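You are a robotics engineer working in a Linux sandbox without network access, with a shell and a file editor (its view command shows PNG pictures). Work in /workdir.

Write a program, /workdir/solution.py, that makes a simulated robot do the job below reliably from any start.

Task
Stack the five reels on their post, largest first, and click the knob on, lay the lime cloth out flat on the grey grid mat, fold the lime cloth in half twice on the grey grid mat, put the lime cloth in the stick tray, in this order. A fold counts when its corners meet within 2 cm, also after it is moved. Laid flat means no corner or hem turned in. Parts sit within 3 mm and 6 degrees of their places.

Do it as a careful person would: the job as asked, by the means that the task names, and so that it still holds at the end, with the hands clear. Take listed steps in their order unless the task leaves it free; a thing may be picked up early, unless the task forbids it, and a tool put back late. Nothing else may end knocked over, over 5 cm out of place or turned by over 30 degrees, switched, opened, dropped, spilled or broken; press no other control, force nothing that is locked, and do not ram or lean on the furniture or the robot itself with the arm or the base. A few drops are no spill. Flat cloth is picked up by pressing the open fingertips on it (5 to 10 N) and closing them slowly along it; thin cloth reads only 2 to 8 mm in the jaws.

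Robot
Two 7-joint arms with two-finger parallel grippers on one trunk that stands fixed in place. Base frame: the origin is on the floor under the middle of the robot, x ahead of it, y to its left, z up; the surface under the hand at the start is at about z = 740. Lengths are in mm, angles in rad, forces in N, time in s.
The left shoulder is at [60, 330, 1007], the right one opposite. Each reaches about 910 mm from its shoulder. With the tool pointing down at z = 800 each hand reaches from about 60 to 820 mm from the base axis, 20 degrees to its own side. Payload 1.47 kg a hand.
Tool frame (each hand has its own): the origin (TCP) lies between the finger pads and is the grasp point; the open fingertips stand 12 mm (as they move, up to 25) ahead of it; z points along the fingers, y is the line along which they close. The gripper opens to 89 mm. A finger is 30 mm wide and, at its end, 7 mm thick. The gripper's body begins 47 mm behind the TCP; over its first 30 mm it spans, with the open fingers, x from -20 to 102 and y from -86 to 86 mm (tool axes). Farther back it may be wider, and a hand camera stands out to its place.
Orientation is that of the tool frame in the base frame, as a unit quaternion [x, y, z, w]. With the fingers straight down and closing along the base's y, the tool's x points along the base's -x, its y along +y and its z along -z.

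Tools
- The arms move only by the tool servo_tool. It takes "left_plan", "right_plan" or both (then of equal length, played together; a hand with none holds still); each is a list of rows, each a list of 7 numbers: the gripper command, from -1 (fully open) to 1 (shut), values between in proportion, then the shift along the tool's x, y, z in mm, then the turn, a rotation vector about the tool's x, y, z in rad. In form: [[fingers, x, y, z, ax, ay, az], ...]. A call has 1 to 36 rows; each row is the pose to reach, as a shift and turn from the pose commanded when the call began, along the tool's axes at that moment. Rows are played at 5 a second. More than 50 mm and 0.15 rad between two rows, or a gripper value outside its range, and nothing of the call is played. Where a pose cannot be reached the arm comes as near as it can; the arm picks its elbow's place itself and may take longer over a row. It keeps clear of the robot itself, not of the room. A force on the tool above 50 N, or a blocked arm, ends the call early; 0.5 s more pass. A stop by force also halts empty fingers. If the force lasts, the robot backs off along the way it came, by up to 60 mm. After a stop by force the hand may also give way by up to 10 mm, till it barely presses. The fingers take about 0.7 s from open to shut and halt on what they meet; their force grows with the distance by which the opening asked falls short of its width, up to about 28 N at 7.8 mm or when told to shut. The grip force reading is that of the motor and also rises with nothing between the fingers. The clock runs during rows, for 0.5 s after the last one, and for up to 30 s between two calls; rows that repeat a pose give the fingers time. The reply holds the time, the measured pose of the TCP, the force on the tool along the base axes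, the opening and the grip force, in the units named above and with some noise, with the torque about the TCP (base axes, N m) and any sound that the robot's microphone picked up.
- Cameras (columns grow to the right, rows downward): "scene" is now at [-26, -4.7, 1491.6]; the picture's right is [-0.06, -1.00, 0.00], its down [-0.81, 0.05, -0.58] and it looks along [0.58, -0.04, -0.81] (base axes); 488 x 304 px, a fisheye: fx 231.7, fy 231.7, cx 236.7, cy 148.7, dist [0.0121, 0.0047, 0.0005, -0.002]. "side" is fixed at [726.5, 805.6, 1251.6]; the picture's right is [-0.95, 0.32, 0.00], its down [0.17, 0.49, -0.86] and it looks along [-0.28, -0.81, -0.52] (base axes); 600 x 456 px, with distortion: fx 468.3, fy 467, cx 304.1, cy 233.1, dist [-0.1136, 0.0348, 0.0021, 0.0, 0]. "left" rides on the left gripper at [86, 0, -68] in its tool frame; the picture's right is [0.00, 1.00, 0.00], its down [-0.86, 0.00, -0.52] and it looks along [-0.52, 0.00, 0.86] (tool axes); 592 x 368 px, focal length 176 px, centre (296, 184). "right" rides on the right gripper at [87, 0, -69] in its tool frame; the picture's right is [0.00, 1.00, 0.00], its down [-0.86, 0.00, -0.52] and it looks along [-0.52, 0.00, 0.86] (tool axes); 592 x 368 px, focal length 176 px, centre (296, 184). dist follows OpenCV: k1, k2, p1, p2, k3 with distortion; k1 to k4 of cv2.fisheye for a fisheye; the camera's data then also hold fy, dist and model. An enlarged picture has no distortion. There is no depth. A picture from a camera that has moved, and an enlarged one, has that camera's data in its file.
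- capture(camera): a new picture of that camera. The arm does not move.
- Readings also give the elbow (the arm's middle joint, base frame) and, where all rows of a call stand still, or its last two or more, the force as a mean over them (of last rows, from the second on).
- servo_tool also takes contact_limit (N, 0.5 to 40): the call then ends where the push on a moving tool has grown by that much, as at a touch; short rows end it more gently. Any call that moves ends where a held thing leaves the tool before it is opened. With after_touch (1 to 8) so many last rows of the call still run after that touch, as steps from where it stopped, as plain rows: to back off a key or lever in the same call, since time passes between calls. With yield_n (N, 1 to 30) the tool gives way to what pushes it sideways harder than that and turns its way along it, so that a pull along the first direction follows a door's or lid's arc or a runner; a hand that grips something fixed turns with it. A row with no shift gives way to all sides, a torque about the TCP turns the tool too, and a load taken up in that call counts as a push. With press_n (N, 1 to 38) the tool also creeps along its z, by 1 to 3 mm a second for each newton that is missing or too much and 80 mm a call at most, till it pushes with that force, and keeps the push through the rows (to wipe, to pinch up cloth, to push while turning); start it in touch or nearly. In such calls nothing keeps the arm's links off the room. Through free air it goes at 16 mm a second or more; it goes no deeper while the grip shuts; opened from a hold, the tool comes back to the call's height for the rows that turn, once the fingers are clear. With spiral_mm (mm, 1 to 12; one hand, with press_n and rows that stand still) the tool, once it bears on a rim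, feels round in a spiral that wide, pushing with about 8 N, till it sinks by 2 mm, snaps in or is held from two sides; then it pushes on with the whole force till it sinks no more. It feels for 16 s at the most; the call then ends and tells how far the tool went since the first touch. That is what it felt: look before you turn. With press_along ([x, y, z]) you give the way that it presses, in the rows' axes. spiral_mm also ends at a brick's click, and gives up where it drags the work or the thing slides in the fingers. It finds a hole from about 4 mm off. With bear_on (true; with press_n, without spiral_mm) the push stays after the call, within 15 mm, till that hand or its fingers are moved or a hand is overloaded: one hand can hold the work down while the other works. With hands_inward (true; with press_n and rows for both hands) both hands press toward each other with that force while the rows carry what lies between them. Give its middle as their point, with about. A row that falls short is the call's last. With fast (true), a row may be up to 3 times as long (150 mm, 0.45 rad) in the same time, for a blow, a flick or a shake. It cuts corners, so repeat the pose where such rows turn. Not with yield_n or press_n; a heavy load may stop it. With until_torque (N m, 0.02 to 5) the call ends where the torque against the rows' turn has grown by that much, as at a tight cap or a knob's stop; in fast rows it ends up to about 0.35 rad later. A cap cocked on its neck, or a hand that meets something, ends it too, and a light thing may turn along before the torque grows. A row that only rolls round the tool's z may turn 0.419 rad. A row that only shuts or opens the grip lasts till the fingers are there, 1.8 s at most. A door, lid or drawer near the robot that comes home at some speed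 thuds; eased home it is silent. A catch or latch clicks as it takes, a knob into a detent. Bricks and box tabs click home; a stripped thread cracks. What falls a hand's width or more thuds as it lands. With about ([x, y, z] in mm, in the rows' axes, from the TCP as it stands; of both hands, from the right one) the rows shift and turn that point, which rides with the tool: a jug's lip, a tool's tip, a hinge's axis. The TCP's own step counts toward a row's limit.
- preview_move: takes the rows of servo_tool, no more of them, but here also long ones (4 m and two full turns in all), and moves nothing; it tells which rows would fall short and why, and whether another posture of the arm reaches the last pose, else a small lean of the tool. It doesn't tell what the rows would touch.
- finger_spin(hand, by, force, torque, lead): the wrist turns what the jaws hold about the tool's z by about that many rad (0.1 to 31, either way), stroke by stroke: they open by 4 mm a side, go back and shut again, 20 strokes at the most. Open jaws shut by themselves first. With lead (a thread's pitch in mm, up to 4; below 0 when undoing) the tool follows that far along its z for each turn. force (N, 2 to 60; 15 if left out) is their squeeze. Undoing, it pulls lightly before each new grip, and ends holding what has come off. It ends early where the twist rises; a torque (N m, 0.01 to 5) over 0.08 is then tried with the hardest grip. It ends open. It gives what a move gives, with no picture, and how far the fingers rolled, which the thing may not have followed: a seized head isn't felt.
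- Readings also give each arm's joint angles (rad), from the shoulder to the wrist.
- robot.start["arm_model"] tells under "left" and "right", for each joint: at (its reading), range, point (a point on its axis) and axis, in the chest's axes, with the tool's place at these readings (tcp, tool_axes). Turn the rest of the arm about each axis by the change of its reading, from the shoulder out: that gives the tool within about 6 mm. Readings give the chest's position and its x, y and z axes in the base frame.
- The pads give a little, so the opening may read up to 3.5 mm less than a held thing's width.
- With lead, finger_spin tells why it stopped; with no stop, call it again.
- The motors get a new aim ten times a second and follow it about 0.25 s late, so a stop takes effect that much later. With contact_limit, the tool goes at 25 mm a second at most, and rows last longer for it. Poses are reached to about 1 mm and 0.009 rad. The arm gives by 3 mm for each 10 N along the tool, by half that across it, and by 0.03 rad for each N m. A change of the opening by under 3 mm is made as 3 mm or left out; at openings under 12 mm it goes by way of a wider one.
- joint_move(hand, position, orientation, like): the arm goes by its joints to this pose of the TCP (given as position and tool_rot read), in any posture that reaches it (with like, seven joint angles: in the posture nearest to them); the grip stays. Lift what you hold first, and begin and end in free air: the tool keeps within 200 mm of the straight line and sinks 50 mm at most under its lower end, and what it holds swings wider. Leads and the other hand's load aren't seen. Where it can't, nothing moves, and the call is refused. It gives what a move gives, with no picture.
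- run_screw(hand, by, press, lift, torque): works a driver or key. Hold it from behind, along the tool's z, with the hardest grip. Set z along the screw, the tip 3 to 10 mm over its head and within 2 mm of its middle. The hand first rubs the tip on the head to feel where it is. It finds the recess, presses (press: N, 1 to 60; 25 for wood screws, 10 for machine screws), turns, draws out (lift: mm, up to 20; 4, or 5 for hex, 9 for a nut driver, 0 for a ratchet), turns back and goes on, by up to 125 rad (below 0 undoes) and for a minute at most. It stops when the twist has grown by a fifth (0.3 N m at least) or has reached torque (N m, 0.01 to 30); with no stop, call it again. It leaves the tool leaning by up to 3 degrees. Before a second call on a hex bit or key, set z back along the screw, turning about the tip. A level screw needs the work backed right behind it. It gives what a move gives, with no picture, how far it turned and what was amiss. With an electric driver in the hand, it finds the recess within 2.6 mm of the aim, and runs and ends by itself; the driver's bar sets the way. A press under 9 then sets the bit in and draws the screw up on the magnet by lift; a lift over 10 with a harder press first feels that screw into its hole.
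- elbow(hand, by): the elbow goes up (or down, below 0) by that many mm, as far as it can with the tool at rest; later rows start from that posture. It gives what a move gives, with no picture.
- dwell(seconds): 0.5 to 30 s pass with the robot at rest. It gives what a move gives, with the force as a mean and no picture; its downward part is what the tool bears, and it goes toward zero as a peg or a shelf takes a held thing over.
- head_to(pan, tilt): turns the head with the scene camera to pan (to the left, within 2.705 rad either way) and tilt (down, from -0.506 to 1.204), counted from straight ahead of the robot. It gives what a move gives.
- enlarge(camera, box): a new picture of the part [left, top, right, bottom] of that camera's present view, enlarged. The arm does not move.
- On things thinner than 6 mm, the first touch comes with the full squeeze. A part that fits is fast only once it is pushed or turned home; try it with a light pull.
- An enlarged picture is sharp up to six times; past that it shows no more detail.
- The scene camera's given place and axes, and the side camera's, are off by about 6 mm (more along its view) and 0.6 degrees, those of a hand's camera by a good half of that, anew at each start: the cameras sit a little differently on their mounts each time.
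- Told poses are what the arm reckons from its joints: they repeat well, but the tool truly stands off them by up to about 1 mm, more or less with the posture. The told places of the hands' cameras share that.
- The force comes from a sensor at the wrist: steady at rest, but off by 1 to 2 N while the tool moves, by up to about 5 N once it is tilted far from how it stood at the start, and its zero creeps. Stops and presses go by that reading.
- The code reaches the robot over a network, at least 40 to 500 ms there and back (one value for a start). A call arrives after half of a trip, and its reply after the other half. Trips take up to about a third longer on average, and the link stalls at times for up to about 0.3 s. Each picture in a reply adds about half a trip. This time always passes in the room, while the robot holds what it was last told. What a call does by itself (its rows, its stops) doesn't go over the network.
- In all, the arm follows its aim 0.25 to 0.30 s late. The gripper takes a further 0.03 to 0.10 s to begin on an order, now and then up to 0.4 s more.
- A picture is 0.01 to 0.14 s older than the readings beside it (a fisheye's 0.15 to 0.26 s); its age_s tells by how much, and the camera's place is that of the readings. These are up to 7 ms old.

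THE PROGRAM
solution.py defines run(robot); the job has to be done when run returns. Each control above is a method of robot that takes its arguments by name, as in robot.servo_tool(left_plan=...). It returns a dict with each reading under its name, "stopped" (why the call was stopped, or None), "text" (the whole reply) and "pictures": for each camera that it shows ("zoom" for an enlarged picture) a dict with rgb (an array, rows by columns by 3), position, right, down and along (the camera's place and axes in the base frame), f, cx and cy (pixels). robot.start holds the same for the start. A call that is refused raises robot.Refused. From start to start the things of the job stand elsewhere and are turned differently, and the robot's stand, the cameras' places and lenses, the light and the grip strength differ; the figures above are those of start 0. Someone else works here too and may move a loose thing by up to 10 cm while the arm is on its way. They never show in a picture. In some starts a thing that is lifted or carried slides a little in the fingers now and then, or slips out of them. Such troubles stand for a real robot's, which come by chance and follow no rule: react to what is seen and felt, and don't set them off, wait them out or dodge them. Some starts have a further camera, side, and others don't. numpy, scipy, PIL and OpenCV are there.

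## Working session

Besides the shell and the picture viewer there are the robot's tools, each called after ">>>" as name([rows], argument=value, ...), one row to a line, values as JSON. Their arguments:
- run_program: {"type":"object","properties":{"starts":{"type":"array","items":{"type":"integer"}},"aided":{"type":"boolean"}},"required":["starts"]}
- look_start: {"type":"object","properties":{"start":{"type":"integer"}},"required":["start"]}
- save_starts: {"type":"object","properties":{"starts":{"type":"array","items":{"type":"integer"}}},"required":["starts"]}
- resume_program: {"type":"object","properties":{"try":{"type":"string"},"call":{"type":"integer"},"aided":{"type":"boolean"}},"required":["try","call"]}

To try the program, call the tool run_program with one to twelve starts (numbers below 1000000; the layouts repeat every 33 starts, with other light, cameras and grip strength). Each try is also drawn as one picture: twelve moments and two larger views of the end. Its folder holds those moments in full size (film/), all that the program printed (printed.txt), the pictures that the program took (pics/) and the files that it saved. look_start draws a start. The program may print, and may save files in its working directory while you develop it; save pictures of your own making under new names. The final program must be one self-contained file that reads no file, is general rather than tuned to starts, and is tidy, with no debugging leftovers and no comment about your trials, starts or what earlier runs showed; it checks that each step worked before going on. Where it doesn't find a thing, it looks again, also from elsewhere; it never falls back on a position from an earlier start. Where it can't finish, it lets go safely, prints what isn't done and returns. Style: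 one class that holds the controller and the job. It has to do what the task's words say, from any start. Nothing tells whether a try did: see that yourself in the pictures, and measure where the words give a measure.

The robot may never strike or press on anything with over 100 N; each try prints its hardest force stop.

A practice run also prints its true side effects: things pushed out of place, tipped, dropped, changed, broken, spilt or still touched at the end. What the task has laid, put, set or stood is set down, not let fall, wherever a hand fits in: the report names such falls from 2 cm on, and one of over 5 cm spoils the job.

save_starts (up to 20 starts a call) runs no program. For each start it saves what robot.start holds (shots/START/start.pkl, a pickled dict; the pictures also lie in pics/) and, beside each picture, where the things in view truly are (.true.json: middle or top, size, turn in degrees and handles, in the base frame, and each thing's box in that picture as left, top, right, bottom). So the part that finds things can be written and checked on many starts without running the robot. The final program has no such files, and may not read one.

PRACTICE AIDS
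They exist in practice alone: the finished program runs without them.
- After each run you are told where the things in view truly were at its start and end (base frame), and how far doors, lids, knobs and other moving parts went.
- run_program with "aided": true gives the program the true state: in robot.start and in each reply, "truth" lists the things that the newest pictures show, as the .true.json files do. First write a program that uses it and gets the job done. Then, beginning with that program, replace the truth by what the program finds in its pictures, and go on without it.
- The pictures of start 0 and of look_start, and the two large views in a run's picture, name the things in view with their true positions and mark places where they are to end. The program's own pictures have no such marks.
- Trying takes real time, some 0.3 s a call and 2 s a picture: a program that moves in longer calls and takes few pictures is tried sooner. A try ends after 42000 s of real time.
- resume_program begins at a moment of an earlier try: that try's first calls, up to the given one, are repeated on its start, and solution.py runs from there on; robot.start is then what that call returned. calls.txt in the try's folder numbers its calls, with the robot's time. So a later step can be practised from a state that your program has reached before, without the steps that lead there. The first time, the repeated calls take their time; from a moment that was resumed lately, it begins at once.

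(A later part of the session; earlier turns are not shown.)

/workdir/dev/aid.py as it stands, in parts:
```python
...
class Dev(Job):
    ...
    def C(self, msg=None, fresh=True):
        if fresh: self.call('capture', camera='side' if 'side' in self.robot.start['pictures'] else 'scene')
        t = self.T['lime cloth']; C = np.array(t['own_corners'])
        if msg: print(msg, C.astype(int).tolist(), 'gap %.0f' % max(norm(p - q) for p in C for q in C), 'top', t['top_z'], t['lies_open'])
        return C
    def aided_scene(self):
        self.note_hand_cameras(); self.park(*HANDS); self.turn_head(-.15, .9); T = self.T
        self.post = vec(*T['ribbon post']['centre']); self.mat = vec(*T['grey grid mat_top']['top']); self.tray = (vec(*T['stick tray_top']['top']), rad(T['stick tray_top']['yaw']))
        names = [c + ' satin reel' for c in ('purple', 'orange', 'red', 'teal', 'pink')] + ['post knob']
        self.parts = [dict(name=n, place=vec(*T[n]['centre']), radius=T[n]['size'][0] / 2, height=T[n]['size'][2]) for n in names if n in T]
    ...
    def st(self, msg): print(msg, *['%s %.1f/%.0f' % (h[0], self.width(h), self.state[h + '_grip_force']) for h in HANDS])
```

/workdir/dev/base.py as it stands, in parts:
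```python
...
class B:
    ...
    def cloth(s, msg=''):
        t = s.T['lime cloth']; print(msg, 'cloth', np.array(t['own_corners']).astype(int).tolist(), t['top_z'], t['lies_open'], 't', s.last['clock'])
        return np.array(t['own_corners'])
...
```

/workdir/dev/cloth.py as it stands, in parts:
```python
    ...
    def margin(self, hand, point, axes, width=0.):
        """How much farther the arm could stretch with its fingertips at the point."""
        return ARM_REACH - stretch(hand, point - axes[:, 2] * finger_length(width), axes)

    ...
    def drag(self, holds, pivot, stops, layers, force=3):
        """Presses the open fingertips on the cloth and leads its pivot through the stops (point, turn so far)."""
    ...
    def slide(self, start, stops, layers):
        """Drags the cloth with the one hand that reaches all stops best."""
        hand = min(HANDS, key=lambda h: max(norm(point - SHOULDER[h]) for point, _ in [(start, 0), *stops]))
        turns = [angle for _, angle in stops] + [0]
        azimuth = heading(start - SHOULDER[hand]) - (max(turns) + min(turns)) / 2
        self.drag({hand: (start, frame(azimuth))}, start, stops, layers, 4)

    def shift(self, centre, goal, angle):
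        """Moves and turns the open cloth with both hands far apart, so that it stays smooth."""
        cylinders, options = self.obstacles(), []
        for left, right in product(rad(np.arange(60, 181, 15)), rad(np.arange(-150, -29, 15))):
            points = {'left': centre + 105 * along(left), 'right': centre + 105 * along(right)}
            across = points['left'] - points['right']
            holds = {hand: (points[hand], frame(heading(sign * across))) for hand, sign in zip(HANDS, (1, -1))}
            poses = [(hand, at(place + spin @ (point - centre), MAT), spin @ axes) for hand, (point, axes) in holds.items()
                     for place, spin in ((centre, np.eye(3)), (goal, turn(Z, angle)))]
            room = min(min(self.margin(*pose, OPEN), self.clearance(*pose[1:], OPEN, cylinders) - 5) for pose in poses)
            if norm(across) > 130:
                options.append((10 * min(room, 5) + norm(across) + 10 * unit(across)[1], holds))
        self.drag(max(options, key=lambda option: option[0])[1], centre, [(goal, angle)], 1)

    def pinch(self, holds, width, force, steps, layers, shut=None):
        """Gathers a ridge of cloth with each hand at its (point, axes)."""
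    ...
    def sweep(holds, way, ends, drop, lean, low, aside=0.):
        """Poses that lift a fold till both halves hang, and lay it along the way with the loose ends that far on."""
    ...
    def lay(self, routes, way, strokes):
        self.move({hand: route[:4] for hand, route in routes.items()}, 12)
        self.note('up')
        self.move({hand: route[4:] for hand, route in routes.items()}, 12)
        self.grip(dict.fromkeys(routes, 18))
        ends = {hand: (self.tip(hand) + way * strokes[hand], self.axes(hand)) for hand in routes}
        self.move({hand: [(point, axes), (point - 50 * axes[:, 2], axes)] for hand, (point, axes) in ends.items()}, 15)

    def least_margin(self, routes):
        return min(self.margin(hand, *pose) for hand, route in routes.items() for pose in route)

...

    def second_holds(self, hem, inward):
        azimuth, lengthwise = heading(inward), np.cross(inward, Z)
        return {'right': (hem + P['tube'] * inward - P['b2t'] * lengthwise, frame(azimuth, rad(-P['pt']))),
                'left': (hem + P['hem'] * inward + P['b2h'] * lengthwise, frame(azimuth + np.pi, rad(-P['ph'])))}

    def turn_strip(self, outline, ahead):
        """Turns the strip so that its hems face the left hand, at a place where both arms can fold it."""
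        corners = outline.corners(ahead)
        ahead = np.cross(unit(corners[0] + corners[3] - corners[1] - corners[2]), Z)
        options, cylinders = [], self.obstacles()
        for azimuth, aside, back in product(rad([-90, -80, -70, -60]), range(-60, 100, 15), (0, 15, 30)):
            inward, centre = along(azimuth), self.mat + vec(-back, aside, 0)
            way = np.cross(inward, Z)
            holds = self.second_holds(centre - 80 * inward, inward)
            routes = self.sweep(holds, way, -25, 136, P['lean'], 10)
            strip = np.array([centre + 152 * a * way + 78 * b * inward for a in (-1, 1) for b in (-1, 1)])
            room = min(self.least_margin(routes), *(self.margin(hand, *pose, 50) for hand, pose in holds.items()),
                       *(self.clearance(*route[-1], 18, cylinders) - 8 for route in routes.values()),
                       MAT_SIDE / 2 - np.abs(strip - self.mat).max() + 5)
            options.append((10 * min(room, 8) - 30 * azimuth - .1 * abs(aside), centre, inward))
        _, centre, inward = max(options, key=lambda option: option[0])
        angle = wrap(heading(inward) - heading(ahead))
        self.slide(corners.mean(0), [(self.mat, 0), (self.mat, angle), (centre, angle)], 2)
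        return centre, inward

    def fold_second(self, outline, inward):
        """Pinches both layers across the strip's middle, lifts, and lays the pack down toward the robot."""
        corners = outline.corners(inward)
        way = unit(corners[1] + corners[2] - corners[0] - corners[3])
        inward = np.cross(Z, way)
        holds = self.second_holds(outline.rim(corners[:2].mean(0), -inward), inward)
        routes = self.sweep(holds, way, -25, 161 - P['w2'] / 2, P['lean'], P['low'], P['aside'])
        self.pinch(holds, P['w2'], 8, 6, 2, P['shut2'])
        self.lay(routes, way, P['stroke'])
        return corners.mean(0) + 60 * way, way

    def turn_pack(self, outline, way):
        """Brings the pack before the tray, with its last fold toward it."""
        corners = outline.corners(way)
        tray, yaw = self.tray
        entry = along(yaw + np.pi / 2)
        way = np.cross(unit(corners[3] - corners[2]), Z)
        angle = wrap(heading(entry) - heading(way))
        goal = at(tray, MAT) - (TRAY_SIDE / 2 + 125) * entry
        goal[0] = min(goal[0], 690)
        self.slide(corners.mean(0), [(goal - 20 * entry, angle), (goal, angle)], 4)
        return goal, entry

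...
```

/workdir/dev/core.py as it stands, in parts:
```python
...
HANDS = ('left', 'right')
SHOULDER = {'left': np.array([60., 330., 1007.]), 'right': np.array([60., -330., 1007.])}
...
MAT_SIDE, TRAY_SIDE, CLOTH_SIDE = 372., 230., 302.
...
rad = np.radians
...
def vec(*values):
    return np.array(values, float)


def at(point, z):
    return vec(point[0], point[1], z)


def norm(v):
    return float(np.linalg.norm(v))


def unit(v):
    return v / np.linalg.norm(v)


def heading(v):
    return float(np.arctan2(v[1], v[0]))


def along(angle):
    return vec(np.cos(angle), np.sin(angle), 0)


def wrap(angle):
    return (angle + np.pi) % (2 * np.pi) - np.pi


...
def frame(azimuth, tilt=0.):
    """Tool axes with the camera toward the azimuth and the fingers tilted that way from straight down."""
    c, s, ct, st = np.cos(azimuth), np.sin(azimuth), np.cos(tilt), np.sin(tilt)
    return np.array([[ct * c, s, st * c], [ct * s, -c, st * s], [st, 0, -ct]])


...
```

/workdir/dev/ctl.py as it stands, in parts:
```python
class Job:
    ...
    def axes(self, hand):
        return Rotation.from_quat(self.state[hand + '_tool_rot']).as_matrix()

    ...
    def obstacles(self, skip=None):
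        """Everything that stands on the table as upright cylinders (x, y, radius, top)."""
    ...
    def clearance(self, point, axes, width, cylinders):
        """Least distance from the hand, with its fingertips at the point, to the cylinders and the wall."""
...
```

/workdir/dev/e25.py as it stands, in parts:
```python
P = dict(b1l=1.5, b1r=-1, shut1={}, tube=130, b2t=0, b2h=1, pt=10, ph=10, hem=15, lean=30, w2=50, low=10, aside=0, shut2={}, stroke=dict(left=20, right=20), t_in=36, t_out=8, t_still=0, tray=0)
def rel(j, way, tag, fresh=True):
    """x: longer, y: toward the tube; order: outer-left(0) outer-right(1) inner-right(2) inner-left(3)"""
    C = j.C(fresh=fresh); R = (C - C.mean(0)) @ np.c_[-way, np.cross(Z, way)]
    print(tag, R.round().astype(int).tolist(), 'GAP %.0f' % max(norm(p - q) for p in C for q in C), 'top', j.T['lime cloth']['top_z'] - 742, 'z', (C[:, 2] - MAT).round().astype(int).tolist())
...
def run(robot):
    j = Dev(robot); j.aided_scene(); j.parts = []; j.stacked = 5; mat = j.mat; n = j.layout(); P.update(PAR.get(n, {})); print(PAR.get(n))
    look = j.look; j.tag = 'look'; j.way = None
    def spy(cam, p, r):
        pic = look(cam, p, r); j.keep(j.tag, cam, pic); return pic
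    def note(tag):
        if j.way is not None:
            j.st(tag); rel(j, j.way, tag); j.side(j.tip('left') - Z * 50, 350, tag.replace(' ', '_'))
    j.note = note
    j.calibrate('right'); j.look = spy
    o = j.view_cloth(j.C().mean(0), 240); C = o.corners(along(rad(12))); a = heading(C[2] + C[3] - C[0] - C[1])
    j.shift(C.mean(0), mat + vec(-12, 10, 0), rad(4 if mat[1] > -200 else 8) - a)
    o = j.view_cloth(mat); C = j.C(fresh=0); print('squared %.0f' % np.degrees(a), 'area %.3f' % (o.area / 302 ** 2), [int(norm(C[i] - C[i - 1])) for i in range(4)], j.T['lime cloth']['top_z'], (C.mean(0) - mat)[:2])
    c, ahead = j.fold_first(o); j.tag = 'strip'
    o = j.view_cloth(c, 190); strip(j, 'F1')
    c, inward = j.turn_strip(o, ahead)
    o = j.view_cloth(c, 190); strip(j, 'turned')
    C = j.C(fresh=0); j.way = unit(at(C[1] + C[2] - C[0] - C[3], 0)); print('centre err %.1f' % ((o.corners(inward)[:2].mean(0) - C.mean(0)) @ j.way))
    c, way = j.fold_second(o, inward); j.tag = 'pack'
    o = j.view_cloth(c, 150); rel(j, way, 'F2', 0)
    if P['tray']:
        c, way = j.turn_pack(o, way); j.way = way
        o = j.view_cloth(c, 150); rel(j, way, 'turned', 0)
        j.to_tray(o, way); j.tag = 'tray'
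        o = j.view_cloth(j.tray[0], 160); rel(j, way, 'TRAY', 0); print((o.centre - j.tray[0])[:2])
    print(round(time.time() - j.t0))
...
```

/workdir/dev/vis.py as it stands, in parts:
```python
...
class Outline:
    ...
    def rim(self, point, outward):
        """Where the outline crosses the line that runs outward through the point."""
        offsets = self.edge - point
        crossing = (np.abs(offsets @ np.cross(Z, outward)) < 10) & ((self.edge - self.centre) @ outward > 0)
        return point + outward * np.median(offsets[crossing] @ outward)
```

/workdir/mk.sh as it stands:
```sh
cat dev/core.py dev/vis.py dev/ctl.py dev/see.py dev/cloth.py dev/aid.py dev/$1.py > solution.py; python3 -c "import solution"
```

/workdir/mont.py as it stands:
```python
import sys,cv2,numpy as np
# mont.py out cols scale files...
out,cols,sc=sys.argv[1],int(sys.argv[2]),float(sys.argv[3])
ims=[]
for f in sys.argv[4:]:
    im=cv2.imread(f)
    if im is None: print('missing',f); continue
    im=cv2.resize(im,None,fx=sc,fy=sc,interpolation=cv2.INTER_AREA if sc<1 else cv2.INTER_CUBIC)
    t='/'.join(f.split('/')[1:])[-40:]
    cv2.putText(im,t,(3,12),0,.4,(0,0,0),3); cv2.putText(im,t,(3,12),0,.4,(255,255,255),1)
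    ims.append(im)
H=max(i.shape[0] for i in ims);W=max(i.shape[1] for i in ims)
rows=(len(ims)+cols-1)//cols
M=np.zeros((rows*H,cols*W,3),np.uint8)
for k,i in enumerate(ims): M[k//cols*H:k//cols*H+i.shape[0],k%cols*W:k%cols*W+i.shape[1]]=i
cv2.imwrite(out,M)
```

>>> run_program(starts=[3,8,18,9,21,26], aided=true)

```text
start 3: the program ran to its end; ended at 234 s after 125 calls; force stops 0; side effects: none; picture: runs/039_start3/film.png
truly, at the start (base frame, mm): ribbon post middle [318.0, 161.0, 794.0], turned -91.0 degrees; purple satin reel middle [535.0, -385.0, 748.0], turned 10.0 degrees; orange satin reel middle [374.0, -50.0, 748.0], turned -8.0 degrees; red satin reel middle [377.0, -178.0, 748.0], turned 31.0 degrees; teal satin reel middle [489.0, 247.0, 748.0], turned -4.0 degrees; pink satin reel middle [544.0, -313.0, 748.0], turned 133.0 degrees; post knob middle [877.0, -278.0, 750.0], turned -115.0 degrees; lime cloth middle [628.0, -20.0, 742.0], its own corners [[460.0, 125.0, 743.0], [483.0, -177.0, 743.0], [786.0, -159.0, 743.0], [763.0, 142.0, 745.0]], 100% lying open; grey grid mat top [635.0, -55.0, 742.0], turned 90.0 degrees; stick tray top [666.0, 278.0, 744.0], turned -92.0 degrees; stick tray middle [666.0, 278.0, 752.0], turned -92.0 degrees
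truly, at the end (base frame, mm): ribbon post middle [318.0, 161.0, 794.0], turned -91.0 degrees; purple satin reel middle [535.0, -385.0, 748.0], turned 10.0 degrees; orange satin reel middle [374.0, -50.0, 748.0], turned -8.0 degrees; red satin reel middle [377.0, -178.0, 748.0], turned 31.0 degrees; teal satin reel middle [429.0, 380.0, 748.0], turned -150.0 degrees; pink satin reel middle [544.0, -313.0, 748.0], turned 133.0 degrees; post knob middle [877.0, -278.0, 750.0], turned -115.0 degrees; lime cloth middle [584.0, 279.0, 754.0], its own corners [[542.0, 184.0, 770.0], [527.0, 198.0, 744.0], [509.0, 212.0, 741.0], [524.0, 218.0, 749.0]], 26% lying open; grey grid mat top [635.0, -55.0, 742.0], turned 90.0 degrees; stick tray top [666.0, 278.0, 744.0], turned -92.0 degrees; stick tray middle [666.0, 278.0, 752.0], turned -92.0 degrees; brown shipping carton right bottom flap middle [412.0, 785.0, 745.0], turned to -0.0 degrees (shut 90.0, open 0.0); red tape gun middle [466.0, 594.0, 769.0], turned 10.0 degrees; brown shipping carton back bottom flap middle [408.0, 820.0, 752.0], turned to 0.0 degrees (shut 90.0, open 0.0)
truly, parts that move: brown shipping carton right bottom flap turns from 90 (shut) to 0 (open) degrees: -0 at the start, -0 to -0 on the way, -0 at the end; brown shipping carton back bottom flap turns from 90 (shut) to 0 (open) degrees: 0 at the start, 0 to 0 on the way, 0 at the end
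{'shut2': {'right': 12}, 'tray': 1}
squared 3 area 0.979 [302, 303, 303, 302] 745.0 [-11.8  10.2]
F1 top longer L 4 R 6 lat 7 4 yaw 4
turned top longer L 4 R 7 lat 7 6 yaw -89
centre err -0.9
up l 2.8/28 r 12.0/3
up [[8, 2], [-8, -13], [-1, -4], [1, 15]] GAP 30 top 165.0 z [16, 24, 10, 14]
F2 [[3, -1], [-13, -13], [5, -1], [5, 15]] GAP 33 top 31.0 z [3, 1, 1, 2]
turned [[3, -14], [-9, -10], [5, 9], [2, 16]] GAP 30 top 26.0 z [-1, -1, -1, 0]
tray shut l 7.2/25 r 18.0/0
tray shut [[0, -12], [-9, -10], [6, 7], [4, 15]] GAP 29 top 35.0 z [-1, -1, -1, 0]
  SHORT servo_tool left hand out of reach, approached as far as the arm can: row 19 (row 19: the arm is stretched; shor
tray low l 6.8/23 r 18.0/0
tray low [[-18, -19], [-1, -4], [17, 9], [2, 14]] GAP 50 top 87.0 z [22, 3, -1, 8]
  SHORT servo_tool left hand out of reach, approached as far as the arm can: row 1 (row 1: the arm is stretched; short 
TRAY [[-17, -18], [-2, -5], [17, 8], [2, 15]] GAP 52 top 40.0 z [28, 2, -1, 7]
[-81.6  -0.1]
410

start 8: the program ran to its end; ended at 260 s after 123 calls; force stops 0; side effects: none; picture: runs/039_start8/film.png
truly, at the start (base frame, mm): ribbon post middle [460.0, 185.0, 794.0], turned -73.0 degrees; purple satin reel middle [621.0, -325.0, 748.0], turned 4.0 degrees; orange satin reel middle [367.0, 30.0, 748.0], turned -27.0 degrees; red satin reel middle [489.0, -325.0, 748.0], turned -115.0 degrees; teal satin reel middle [468.0, 303.0, 748.0], turned 63.0 degrees; pink satin reel middle [399.0, -233.0, 748.0], turned -51.0 degrees; post knob middle [751.0, -301.0, 750.0], turned -149.0 degrees; lime cloth middle [650.0, -61.0, 742.0], its own corners [[507.0, 109.0, 743.0], [482.0, -193.0, 743.0], [784.0, -223.0, 743.0], [808.0, 78.0, 745.0]],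 100% lying open; grey grid mat top [635.0, -55.0, 742.0], turned 90.0 degrees; stick tray top [675.0, 275.0, 744.0], turned -91.0 degrees; stick tray middle [675.0, 275.0, 752.0], turned -91.0 degrees
truly, at the end (base frame, mm): ribbon post middle [379.0, 228.0, 794.0], turned -31.0 degrees; purple satin reel middle [621.0, -325.0, 748.0], turned 4.0 degrees; orange satin reel middle [367.0, 30.0, 748.0], turned -27.0 degrees; red satin reel middle [489.0, -325.0, 748.0], turned -115.0 degrees; teal satin reel middle [454.0, 361.0, 748.0], turned -16.0 degrees; pink satin reel middle [399.0, -233.0, 748.0], turned -51.0 degrees; post knob middle [751.0, -301.0, 750.0], turned -149.0 degrees; lime cloth middle [588.0, 275.0, 755.0], its own corners [[541.0, 202.0, 752.0], [559.0, 243.0, 741.0], [523.0, 228.0, 740.0], [535.0, 214.0, 752.0]], 25% lying open; grey grid mat top [635.0, -55.0, 742.0], turned 90.0 degrees; stick tray top [675.0, 275.0, 744.0], turned -91.0 degrees; stick tray middle [675.0, 275.0, 752.0], turned -91.0 degrees; shipping label middle [702.0, 575.0, 815.0], turned -90.0 degrees; brown shipping carton right bottom flap middle [412.0, 785.0, 745.0], turned to -0.0 degrees (shut 90.0, open 0.0); red tape gun middle [466.0, 594.0, 769.0], turned 10.0 degrees; brown shipping carton back bottom flap middle [408.0, 820.0, 752.0], turned to 0.0 degrees (shut 90.0, open 0.0); label feeder middle [728.0, 575.0, 777.0], turned -90.0 degrees
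truly, parts that move: brown shipping carton right bottom flap turns from 90 (shut) to 0 (open) degrees: -0 at the start, -0 to -0 on the way, -0 at the end; brown shipping carton back bottom flap turns from 90 (shut) to 0 (open) degrees: 0 at the start, 0 to 0 on the way, 0 at the end
{'shut2': {'right': 15}, 'b2t': -1, 'tray': 1, 't_still': 1}
squared -6 area 0.976 [301, 302, 302, 302] 745.0 [-11.8   9.5]
F1 top longer L 7 R 4 lat 5 2 yaw 4
turned top longer L 7 R 5 lat 6 4 yaw -89
centre err -1.2
up l 4.8/7 r 13.2/0
up [[11, -2], [-20, -6], [2, -5], [6, 14]] GAP 33 top 164.0 z [15, 19, 11, 13]
F2 [[5, -2], [-11, -7], [2, -3], [4, 12]] GAP 24 top 18.0 z [3, 1, 1, 2]
turned [[17, -14], [-18, 7], [-6, 8], [6, -1]] GAP 43 top 38.0 z [15, -1, 14, 15]
tray shut l 2.8/28 r 18.5/0
tray shut [[15, -15], [-13, 8], [-7, 7], [4, -1]] GAP 39 top 38.0 z [15, 1, 14, 15]
  SHORT servo_tool left hand out of reach, approached as far as the arm can: row 20 (row 20: the arm is stretched; shor
tray low l 2.8/28 r 18.5/0
tray low [[-3, -18], [-18, 21], [18, 6], [3, -9]] GAP 43 top 84.0 z [8, -1, -1, 10]
  SHORT servo_tool left hand out of reach, approached as far as the arm can: row 1 (row 1: the arm is stretched; short 
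TRAY [[-2, -20], [-19, 22], [17, 6], [4, -8]] GAP 46 top 31.0 z [10, -1, -2, 10]
[-88.8   4.3]
443

start 18: the program crashed; ended at 35 s after 24 calls; force stops 0; side effects: none; picture: runs/039_start18/film.png
truly, at the start (base frame, mm): ribbon post middle [446.0, -254.0, 794.0], turned -83.0 degrees; purple satin reel middle [573.0, -582.0, 748.0], turned -124.0 degrees; orange satin reel middle [359.0, -8.0, 748.0], turned 4.0 degrees; red satin reel middle [705.0, -574.0, 748.0], turned -8.0 degrees; teal satin reel middle [565.0, 114.0, 748.0], turned 121.0 degrees; pink satin reel middle [472.0, -477.0, 748.0], turned -93.0 degrees; post knob middle [585.0, -464.0, 750.0], turned -1.0 degrees; lime cloth middle [689.0, -234.0, 742.0], its own corners [[512.0, -100.0, 743.0], [555.0, -399.0, 743.0], [856.0, -362.0, 743.0], [813.0, -63.0, 745.0]], 100% lying open; grey grid mat top [685.0, -255.0, 742.0], turned 90.0 degrees; stick tray top [735.0, 70.0, 744.0], turned -90.0 degrees; stick tray middle [735.0, 70.0, 752.0], turned -90.0 degrees
truly, at the end (base frame, mm): ribbon post middle [446.0, -254.0, 794.0], turned -83.0 degrees; purple satin reel middle [573.0, -582.0, 748.0], turned -124.0 degrees; orange satin reel middle [359.0, -8.0, 748.0], turned 4.0 degrees; red satin reel middle [705.0, -574.0, 748.0], turned -8.0 degrees; teal satin reel middle [565.0, 114.0, 748.0], turned 121.0 degrees; pink satin reel middle [472.0, -477.0, 748.0], turned -93.0 degrees; post knob middle [585.0, -464.0, 750.0], turned -1.0 degrees; lime cloth middle [689.0, -234.0, 742.0], its own corners [[512.0, -100.0, 743.0], [555.0, -399.0, 743.0], [856.0, -362.0, 743.0], [813.0, -63.0, 745.0]], 100% lying open; grey grid mat top [685.0, -255.0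, 742.0], turned 90.0 degrees; stick tray top [735.0, 70.0, 744.0], turned -90.0 degrees; brown shipping carton back bottom flap middle [458.0, 620.0, 752.0], turned to 0.0 degrees (shut 90.0, open 0.0); brown shipping carton right bottom flap middle [462.0, 585.0, 745.0], turned to -0.0 degrees (shut 90.0, open 0.0); brown shipping carton front bottom flap middle [458.0, 790.0, 742.0], turned to 0.0 degrees (shut 90.0, open 0.0); brown shipping carton left bottom flap middle [462.0, 825.0, 749.0], turned to 0.0 degrees (shut 90.0, open 0.0)
truly, parts that move: brown shipping carton back bottom flap turns from 90 (shut) to 0 (open) degrees: 0 at the start, 0 to 0 on the way, 0 at the end; brown shipping carton right bottom flap turns from 90 (shut) to 0 (open) degrees: -0 at the start, -0 to -0 on the way, -0 at the end; brown shipping carton front bottom flap turns from 90 (shut) to 0 (open) degrees: 0 at the start, 0 to 0 on the way, 0 at the end; brown shipping carton left bottom flap turns from 90 (shut) to 0 (open) degrees: 0 at the start, 0 to 0 on the way, 0 at the end
{'b2t': 4, 'stroke': {'left': 20, 'right': 0}, 'tray': 1}
Traceback (most recent call last):
  File "solution.py", line 698, in run
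    j.shift(C.mean(0), mat + vec(-12, 10, 0), rad(4 if mat[1] > -200 else 8) - a)
    ~~~~~~~^^^^^^^^^^^^^^^^^^^^^^^^^^^^^^^^^^^^^^^^^^^^^^^^^^^^^^^^^^^^^^^^^^^^^^
  File "solution.py", line 513, in shift
    self.drag(max(options, key=lambda option: option[0])[1], centre, [(goal, angle)], 1)
    ~~~~~~~~~^^^^^^^^^^^^^^^^^^^^^^^^^^^^^^^^^^^^^^^^^^^^^^^^^^^^^^^^^^^^^^^^^^^^^^^^^^^
  File "solution.py", line 483, in drag
    self.lower(holds, OPEN, layers)
    ~~~~~~~~~~^^^^^^^^^^^^^^^^^^^^^
  File "solution.py", line 476, in lower
    self.fly(hand, at(point, MAT + 45), axes)
    ~~~~~~~~^^^^^^^^^^^^^^^^^^^^^^^^^^^^^^^^^
  File "solution.py", line 333, in fly
    self.swing(hand, point, axes)
    ~~~~~~~~~~^^^^^^^^^^^^^^^^^^^
  File "solution.py", line 326, in swing
    raise Failed('the %s arm has no posture for a pose' % hand)
<run_path>.Failed: the left arm has no posture for a pose

start 9: the program ran to its end; ended at 259 s after 125 calls; force stops 0; side effects: none; picture: runs/039_start9/film.png
truly, at the start (base frame, mm): ribbon post middle [397.0, 255.0, 794.0], turned -34.0 degrees; purple satin reel middle [553.0, -371.0, 748.0], turned 69.0 degrees; orange satin reel middle [419.0, 4.0, 748.0], turned 179.0 degrees; red satin reel middle [310.0, -262.0, 748.0], turned -68.0 degrees; teal satin reel middle [595.0, 181.0, 748.0], turned -41.0 degrees; pink satin reel middle [894.0, -367.0, 748.0], turned 137.0 degrees; post knob middle [711.0, -328.0, 750.0], turned -4.0 degrees; lime cloth middle [724.0, -100.0, 742.0], its own corners [[547.0, 34.0, 743.0], [590.0, -266.0, 743.0], [891.0, -228.0, 741.0], [848.0, 71.0, 745.0]], 100% lying open; grey grid mat top [685.0, -105.0, 742.0], turned 90.0 degrees; stick tray top [765.0, 238.0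, 744.0], turned -95.0 degrees; stick tray middle [765.0, 238.0, 752.0], turned -95.0 degrees; yellow painting t-shirt middle [640.0, -719.0, 765.0], its own corners (two of the hem, then the upper outer ends) [[630.0, -742.0, 741.0], [624.0, -719.0, 793.0], [590.0, -803.0, 741.0], [600.0, -623.0, 741.0]], the middle of its top edge [767.0, -780.0, 747.0], 21% lying open; red tape gun middle [516.0, 544.0, 769.0], turned 10.0 degrees; shipping label middle [752.0, 525.0, 815.0], turned -90.0 degrees
truly, at the end (base frame, mm): ribbon post middle [397.0, 255.0, 794.0], turned -34.0 degrees; purple satin reel middle [553.0, -371.0, 748.0], turned 69.0 degrees; orange satin reel middle [419.0, 4.0, 748.0], turned 179.0 degrees; red satin reel middle [310.0, -262.0, 748.0], turned -68.0 degrees; teal satin reel middle [514.0, 363.0, 748.0], turned 157.0 degrees; pink satin reel middle [894.0, -367.0, 748.0], turned 137.0 degrees; post knob middle [711.0, -328.0, 750.0], turned -4.0 degrees; lime cloth middle [596.0, 256.0, 750.0], its own corners [[524.0, 185.0, 742.0], [525.0, 200.0, 741.0], [509.0, 200.0, 741.0], [516.0, 209.0, 742.0]], 24% lying open; grey grid mat top [685.0, -105.0, 742.0], turned 90.0 degrees; stick tray top [765.0, 238.0, 744.0], turned -95.0 degrees; stick tray middle [765.0, 238.0, 752.0], turned -95.0 degrees; brown shipping carton right bottom flap middle [462.0, 735.0, 745.0], turned to -0.0 degrees (shut 90.0, open 0.0); brown shipping carton back bottom flap middle [458.0, 770.0, 752.0], turned to 0.0 degrees (shut 90.0, open 0.0)
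truly, parts that move: brown shipping carton right bottom flap turns from 90 (shut) to 0 (open) degrees: -0 at the start, -0 to -0 on the way, -0 at the end; brown shipping carton back bottom flap turns from 90 (shut) to 0 (open) degrees: 0 at the start, 0 to 0 on the way, 0 at the end
{'b2t': -6, 'tray': 1, 't_still': 1}
squared 7 area 0.984 [303, 303, 301, 302] 745.0 [-10.5  11.2]
  SHORT servo_tool right hand out of reach, approached as far as the arm can: row 14 (row 14: the arm is stretched; sho
  SHORT servo_tool right hand out of reach, approached as far as the arm can: row 2 (row 2: the arm is stretched; short
F1 top longer L 6 R 8 lat 11 4 yaw 5
turned top longer L 6 R 11 lat 10 7 yaw -88
centre err -3.0
up l 2.4/24 r 1.8/24
up [[26, -1], [-24, 4], [-24, -4], [23, 0]] GAP 51 top 164.0 z [21, 19, 13, 22]
F2 [[2, -3], [-8, 2], [7, -1], [0, 2]] GAP 16 top 26.0 z [3, 1, 1, 2]
turned [[3, -9], [-9, 3], [7, 3], [-1, 3]] GAP 17 top 22.0 z [0, -1, -1, 0]
tray shut l 2.1/24 r 17.5/0
tray shut [[1, -14], [-8, 4], [5, 4], [2, 6]] GAP 20 top 31.0 z [3, -1, -1, 4]
  SHORT servo_tool left hand out of reach, approached as far as the arm can: row 10 (row 10: the arm is stretched; shor
tray low l 2.1/24 r 17.8/0
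tray low [[-7, -13], [-6, 2], [10, 1], [3, 10]] GAP 26 top 79.0 z [4, -1, -1, 0]
  SHORT servo_tool left hand out of reach, approached as far as the arm can: row 1 (row 1: the arm is stretched; short 
TRAY [[-7, -13], [-6, 2], [10, 1], [3, 10]] GAP 25 top 48.0 z [0, -1, -1, 0]
[-175.1   15.8]
436

start 21: the program ran to its end; ended at 161 s after 87 calls; force stops 0; side effects: none; picture: runs/039_start21/film.png
truly, at the start (base frame, mm): ribbon post middle [347.0, 21.0, 794.0], turned 173.0 degrees; purple satin reel middle [508.0, -354.0, 748.0], turned 118.0 degrees; orange satin reel middle [338.0, 195.0, 748.0], turned -85.0 degrees; red satin reel middle [355.0, -192.0, 748.0], turned 7.0 degrees; teal satin reel middle [517.0, 346.0, 748.0], turned 27.0 degrees; pink satin reel middle [639.0, -334.0, 748.0], turned -146.0 degrees; post knob middle [577.0, -296.0, 750.0], turned 92.0 degrees; lime cloth middle [607.0, -84.0, 742.0], its own corners [[404.0, 4.0, 741.0], [516.0, -277.0, 741.0], [800.0, -170.0, 743.0], [688.0, 110.0, 745.0]], 100% lying open; grey grid mat top [635.0, -55.0, 742.0], turned 90.0 degrees; stick tray top [736.0, 294.0, 744.0], turned -91.0 degrees; stick tray middle [736.0, 294.0, 752.0], turned -91.0 degrees
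truly, at the end (base frame, mm): ribbon post middle [347.0, 21.0, 794.0], turned 173.0 degrees; purple satin reel middle [508.0, -354.0, 748.0], turned 118.0 degrees; orange satin reel middle [338.0, 195.0, 748.0], turned -85.0 degrees; red satin reel middle [355.0, -192.0, 748.0], turned 7.0 degrees; teal satin reel middle [517.0, 346.0, 748.0], turned 27.0 degrees; pink satin reel middle [639.0, -334.0, 748.0], turned -146.0 degrees; post knob middle [577.0, -296.0, 750.0], turned 92.0 degrees; lime cloth middle [574.0, -53.0, 746.0], its own corners [[653.0, 16.0, 744.0], [634.0, 24.0, 743.0], [650.0, 23.0, 743.0], [652.0, 1.0, 743.0]], 27% lying open; grey grid mat top [635.0, -55.0, 742.0], turned 90.0 degrees; stick tray top [736.0, 294.0, 744.0], turned -91.0 degrees; brown shipping carton right bottom flap middle [412.0, 785.0, 745.0], turned to -0.0 degrees (shut 90.0, open 0.0); red tape gun middle [466.0, 594.0, 769.0], turned 10.0 degrees; brown shipping carton back bottom flap middle [408.0, 820.0, 752.0], turned to 0.0 degrees (shut 90.0, open 0.0)
truly, parts that move: brown shipping carton right bottom flap turns from 90 (shut) to 0 (open) degrees: -0 at the start, -0 to -0 on the way, -0 at the end; brown shipping carton back bottom flap turns from 90 (shut) to 0 (open) degrees: 0 at the start, 0 to 0 on the way, 0 at the end
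{'shut2': {'right': 9}, 'b2t': -1}
squared 21 area 0.980 [302, 301, 302, 302] 745.0 [-12.5  10.8]
F1 top longer L 5 R 5 lat 6 2 yaw 4
turned top longer L 5 R 5 lat 6 4 yaw -90
centre err -0.8
up l 2.7/26 r 7.6/1
up [[21, 2], [-12, -12], [-3, -7], [-6, 16]] GAP 37 top 165.0 z [15, 24, 10, 14]
F2 [[6, 0], [-13, -8], [3, -7], [5, 15]] GAP 29 top 18.0 z [2, 1, 1, 1]
234

start 26: the program crashed; ended at 37 s after 24 calls; force stops 0; side effects: none; picture: runs/039_start26/film.png
truly, at the start (base frame, mm): ribbon post middle [398.0, -158.0, 794.0], turned 105.0 degrees; purple satin reel middle [882.0, -304.0, 748.0], turned 32.0 degrees; orange satin reel middle [383.0, 9.0, 748.0], turned -22.0 degrees; red satin reel middle [321.0, -265.0, 748.0], turned 156.0 degrees; teal satin reel middle [494.0, 87.0, 748.0], turned -157.0 degrees; pink satin reel middle [550.0, -495.0, 748.0], turned 30.0 degrees; post knob middle [729.0, -546.0, 750.0], turned 110.0 degrees; lime cloth middle [655.0, -234.0, 742.0], its own corners [[454.0, -142.0, 743.0], [560.0, -425.0, 741.0], [846.0, -324.0, 741.0], [740.0, -41.0, 745.0]], 100% lying open; grey grid mat top [635.0, -205.0, 742.0], turned 90.0 degrees; stick tray top [676.0, 125.0, 744.0], turned -92.0 degrees; stick tray middle [676.0, 125.0, 752.0], turned -92.0 degrees; shipping label middle [702.0, 425.0, 815.0], turned -90.0 degrees; red tape gun middle [466.0, 444.0, 769.0], turned 10.0 degrees; label feeder middle [728.0, 425.0, 777.0], turned -90.0 degrees
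truly, at the end (base frame, mm): ribbon post middle [398.0, -158.0, 794.0], turned 105.0 degrees; purple satin reel middle [882.0, -304.0, 748.0], turned 32.0 degrees; orange satin reel middle [383.0, 9.0, 748.0], turned -22.0 degrees; red satin reel middle [321.0, -265.0, 748.0], turned 156.0 degrees; teal satin reel middle [494.0, 87.0, 748.0], turned -157.0 degrees; pink satin reel middle [550.0, -495.0, 748.0], turned 30.0 degrees; post knob middle [729.0, -546.0, 750.0], turned 110.0 degrees; lime cloth middle [655.0, -234.0, 742.0], its own corners [[454.0, -142.0, 743.0], [560.0, -425.0, 741.0], [846.0, -324.0, 741.0], [740.0, -41.0, 745.0]], 100% lying open; grey grid mat top [635.0, -205.0, 742.0], turned 90.0 degrees; stick tray top [676.0, 125.0, 744.0], turned -92.0 degrees; brown shipping carton back bottom flap middle [408.0, 670.0, 752.0], turned to 0.0 degrees (shut 90.0, open 0.0); brown shipping carton back wall middle [502.0, 670.0, 752.0], turned to 178.0 degrees (shut 90.0, open 0.0); red tape gun middle [466.0, 444.0, 769.0], turned 10.0 degrees; brown shipping carton left bottom flap middle [412.0, 875.0, 749.0], turned to 0.0 degrees (shut 90.0, open 0.0)
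truly, parts that move: brown shipping carton back bottom flap turns from 90 (shut) to 0 (open) degrees: 0 at the start, 0 to 0 on the way, 0 at the end; brown shipping carton back wall turns from 90 (shut) to 0 (open) degrees: 178 at the start, 178 to 178 on the way, 178 at the end; brown shipping carton left bottom flap turns from 90 (shut) to 0 (open) degrees: 0 at the start, 0 to 0 on the way, 0 at the end
{'b2t': 4}
Traceback (most recent call last):
  File "solution.py", line 698, in run
    j.shift(C.mean(0), mat + vec(-12, 10, 0), rad(4 if mat[1] > -200 else 8) - a)
    ~~~~~~~^^^^^^^^^^^^^^^^^^^^^^^^^^^^^^^^^^^^^^^^^^^^^^^^^^^^^^^^^^^^^^^^^^^^^^
  File "solution.py", line 513, in shift
    self.drag(max(options, key=lambda option: option[0])[1], centre, [(goal, angle)], 1)
    ~~~~~~~~~^^^^^^^^^^^^^^^^^^^^^^^^^^^^^^^^^^^^^^^^^^^^^^^^^^^^^^^^^^^^^^^^^^^^^^^^^^^
  File "solution.py", line 483, in drag
    self.lower(holds, OPEN, layers)
    ~~~~~~~~~~^^^^^^^^^^^^^^^^^^^^^
  File "solution.py", line 476, in lower
    self.fly(hand, at(point, MAT + 45), axes)
    ~~~~~~~~^^^^^^^^^^^^^^^^^^^^^^^^^^^^^^^^^
  File "solution.py", line 333, in fly
    self.swing(hand, point, axes)
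    ~~~~~~~~~~^^^^^^^^^^^^^^^^^^^
  File "solution.py", line 326, in swing
    raise Failed('the %s arm has no posture for a pose' % hand)
<run_path>.Failed: the left arm has no posture for a pose
```

```bash
cd /workdir
ls runs/039_start9 runs/039_start21; python3 mont.py pics/m.png 3 0.85 runs/036_start{3,8,0}/v03_shut2.png runs/039_start{9,21,8}/v05_up.png runs/039_start{9,21,8}/v06_pack.png
```

```text
runs/039_start21:
calls.txt
film
film.png
pics
printed.txt
shots.pkl
solution.py
v01_look.png
v02_look.png
v03_strip.png
v04_strip.png
v05_up.png
v06_pack.png

runs/039_start9:
calls.txt
film
film.png
pics
printed.txt
shots.pkl
solution.py
v01_look.png
v02_look.png
v03_strip.png
v04_strip.png
v05_up.png
v06_pack.png
v07_pack.png
v08_tray_shut.png
v09_tray_low.png
v10_tray.png
v11_tray.png
```

View /workdir/pics/m.png

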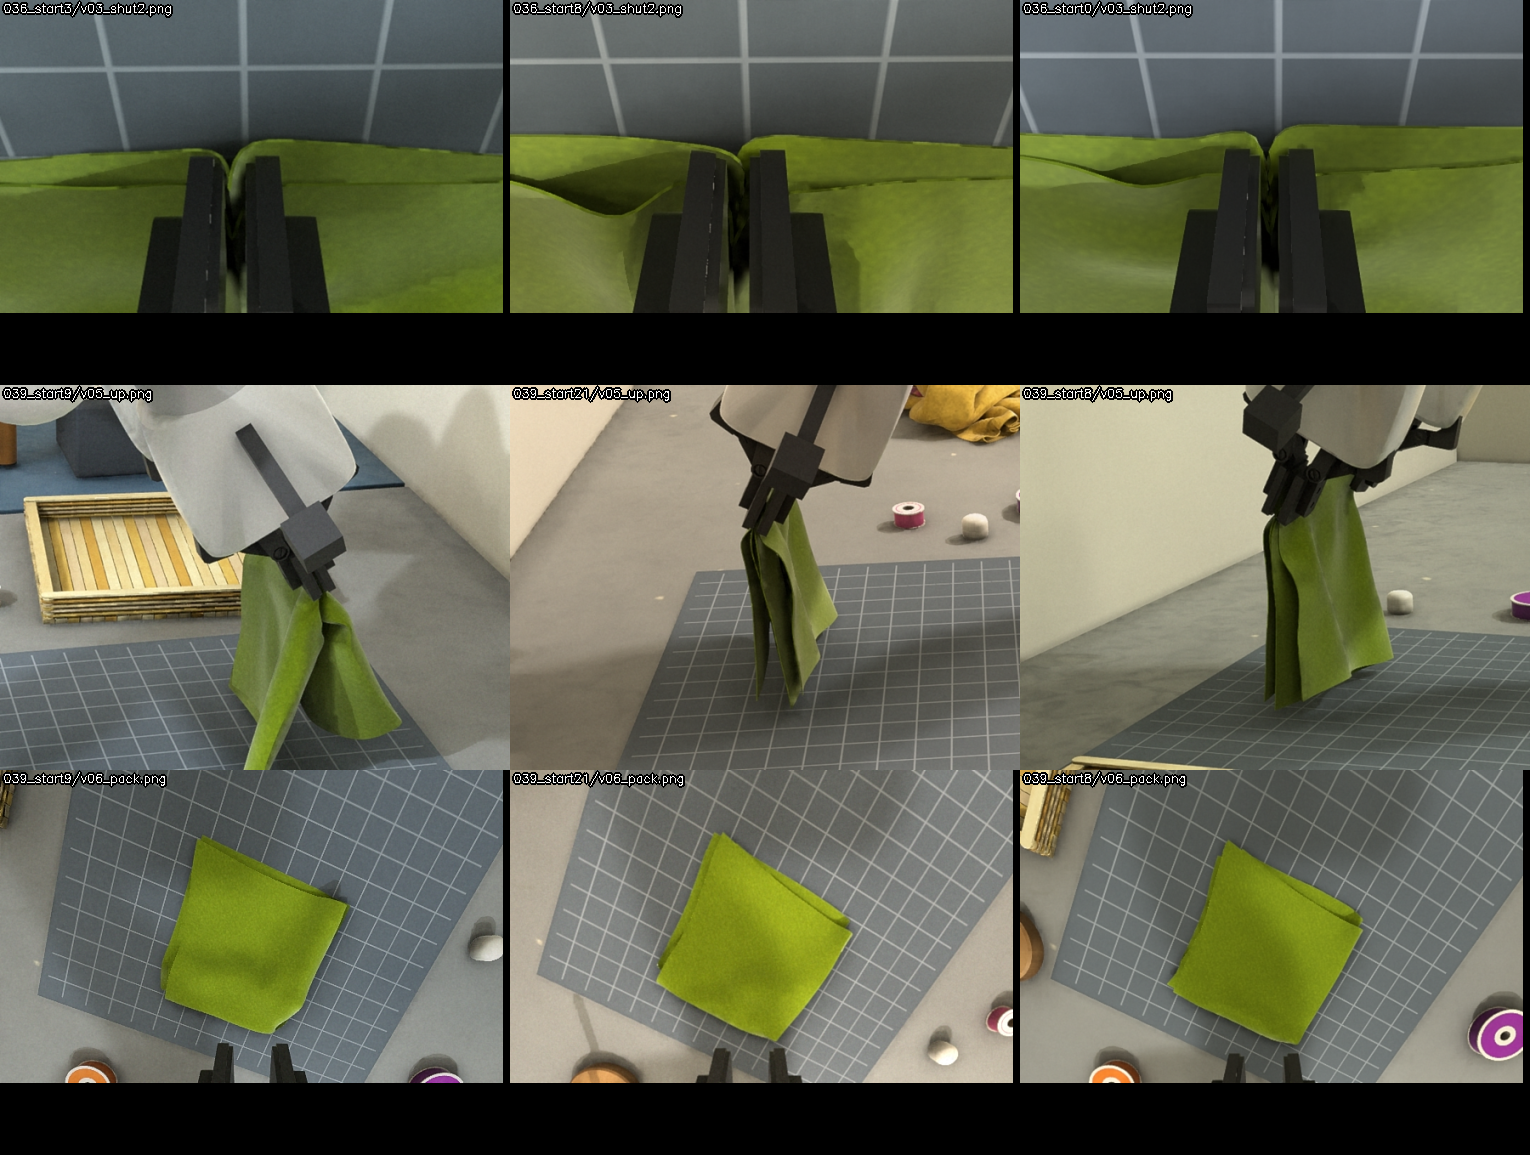

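```bash
cd /workdir && python3 - <<'EOF'
s=open('dev/cloth.py').read()
old=s[s.index("    def second_holds"):s.index("    def turn_pack")]
new='''    def second_holds(self, hem, inward):
        azimuth, lengthwise = heading(inward), np.cross(inward, Z)
        at_hem, at_fold = HANDS if inward[1] < 0 else HANDS[::-1]
        return {at_fold: (hem + P['tube'] * inward + P['b2t'] * lengthwise, frame(azimuth, rad(-P['pt']))),
                at_hem: (hem + P['hem'] * inward + P['b2h'] * lengthwise, frame(azimuth + np.pi, rad(-P['ph'])))}

    def turn_strip(self, outline, ahead):
        """Turns the strip so that its hems face one hand, at a place where both arms can fold it."""
        corners = outline.corners(ahead)
        ahead = np.cross(unit(corners[0] + corners[3] - corners[1] - corners[2]), Z)
        options, cylinders = [], self.obstacles()
        for yaw, aside, back in product(rad([0, 10, 20, 30]), range(-60, 100, 15), (0, 15, 30)):
            way, centre = -along(yaw), self.mat + vec(-back, aside, 0)
            inward = P['turn'] * np.cross(way, Z)
            holds = self.second_holds(centre - 80 * inward, inward)
            routes = self.sweep(holds, way, -25, 136, P['lean'], 10)
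            strip = np.array([centre + 152 * a * way + 78 * b * inward for a in (-1, 1) for b in (-1, 1)])
            room = min(self.least_margin(routes), *(self.margin(hand, *pose, 50) for hand, pose in holds.items()),
                       *(self.clearance(*route[-1], 18, cylinders) - 8 for route in routes.values()),
                       MAT_SIDE / 2 - np.abs(strip - self.mat).max() + 5)
            options.append((10 * min(room, 8) - 30 * yaw - .1 * abs(aside), centre, inward))
        _, centre, inward = max(options, key=lambda option: option[0])
        angle = wrap(heading(inward) - heading(ahead))
        self.slide(corners.mean(0), [(self.mat, 0), (self.mat, angle), (centre, angle)], 2)
        return centre, inward

    def fold_second(self, outline, inward):
        """Pinches both layers across the strip's middle, lifts, and lays the pack down toward the robot."""
        corners = outline.corners(inward)
        lengthwise = unit(corners[1] + corners[2] - corners[0] - corners[3])
        inward, way = np.cross(Z, lengthwise), -np.sign(lengthwise[0]) * lengthwise
        holds = self.second_holds(outline.rim(corners[:2].mean(0), -inward), inward)
        routes = self.sweep(holds, way, -25, 161 - P['w2'] / 2, P['lean'], P['low'], P['aside'])
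        self.pinch(holds, P['w2'], 8, 6, 2, dict(zip(holds, P['shut2'])))
        self.lay(routes, way, dict(zip(holds, P['stroke'])))
        return corners.mean(0) + 60 * way, way

'''
s=s.replace(old,new)
s=s.replace('''                options.append((10 * min(room, 5) + norm(across) + 10 * unit(across)[1], holds))
        self.drag(max(options, key=lambda option: option[0])[1], centre, [(goal, angle)], 1)
''','''                options.append((10 * min(room, 5) + norm(across) + 10 * unit(across)[1], holds))
        self.drag(max(options, key=lambda option: option[0])[1], centre, [(goal, angle)], 1)
''')
s=s.replace('''            if norm(across) > 130:
''','''            roll = max(abs(wrap(heading(axes[:, 0]) - heading(point - SHOULDER[hand]))) for hand, point, axes in poses)
            if norm(across) > 130 and roll < 2.7:
''')
open('dev/cloth.py','w').write(s)
s=open('dev/aid.py').read().replace("rad(T['stick tray_top']['yaw']))","rad((T['stick tray_top']['yaw'] + 45) % 90 - 45))")
open('dev/aid.py','w').write(s)
s=open('dev/e25.py').read()
s=s.replace("shut2={}, stroke=dict(left=20, right=20)","shut2=(12, 0), stroke=(20, 20), turn=1").replace("b2t=0, b2h=1","b2t=1, b2h=0")
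s=s.replace("R = (C - C.mean(0)) @ np.c_[-way, np.cross(Z, way)]","R = (C - C.mean(0)) @ np.c_[-way, P['turn'] * np.cross(way, Z)]")
s=s.replace("j.way = unit(at(C[1] + C[2] - C[0] - C[3], 0)); print('centre err %.1f' % ((o.corners(inward)[:2].mean(0) - C.mean(0)) @ j.way))","L = unit(at(C[1] + C[2] - C[0] - C[3], 0)); j.way = -P['turn'] * L; print('centre err %.1f' % ((o.corners(inward)[:2].mean(0) - C.mean(0)) @ L))")
s=s.replace("        if j.way is not None:\n","        if j.way is None: j.st(tag); C = j.C(); print('hang L %.0f R %.0f' % (C[3, 2] - C[0, 2], C[2, 2] - C[1, 2]))\n        else:\n")
s=s[:s.index('PAR = ')]+'''PAR = {3: dict(shut2=(12, 12)), 8: dict(shut2=(12, 8), shut1=dict(left=9, right=9), b1l=2, b1r=-2), 18: dict(shut2=(12, 6), b1r=-3), 9: dict(shut2=(12, 9), turn=-1, b1r=-3),
   21: dict(shut2=(15, 15), shut1=dict(right=6), b1r=-4), 26: dict(shut2=(10, 0), b2t=3, w2=40, b1r=-3)}
'''
open('dev/e25.py','w').write(s)
EOF
sh mk.sh e25
```

```text
(no output)
```

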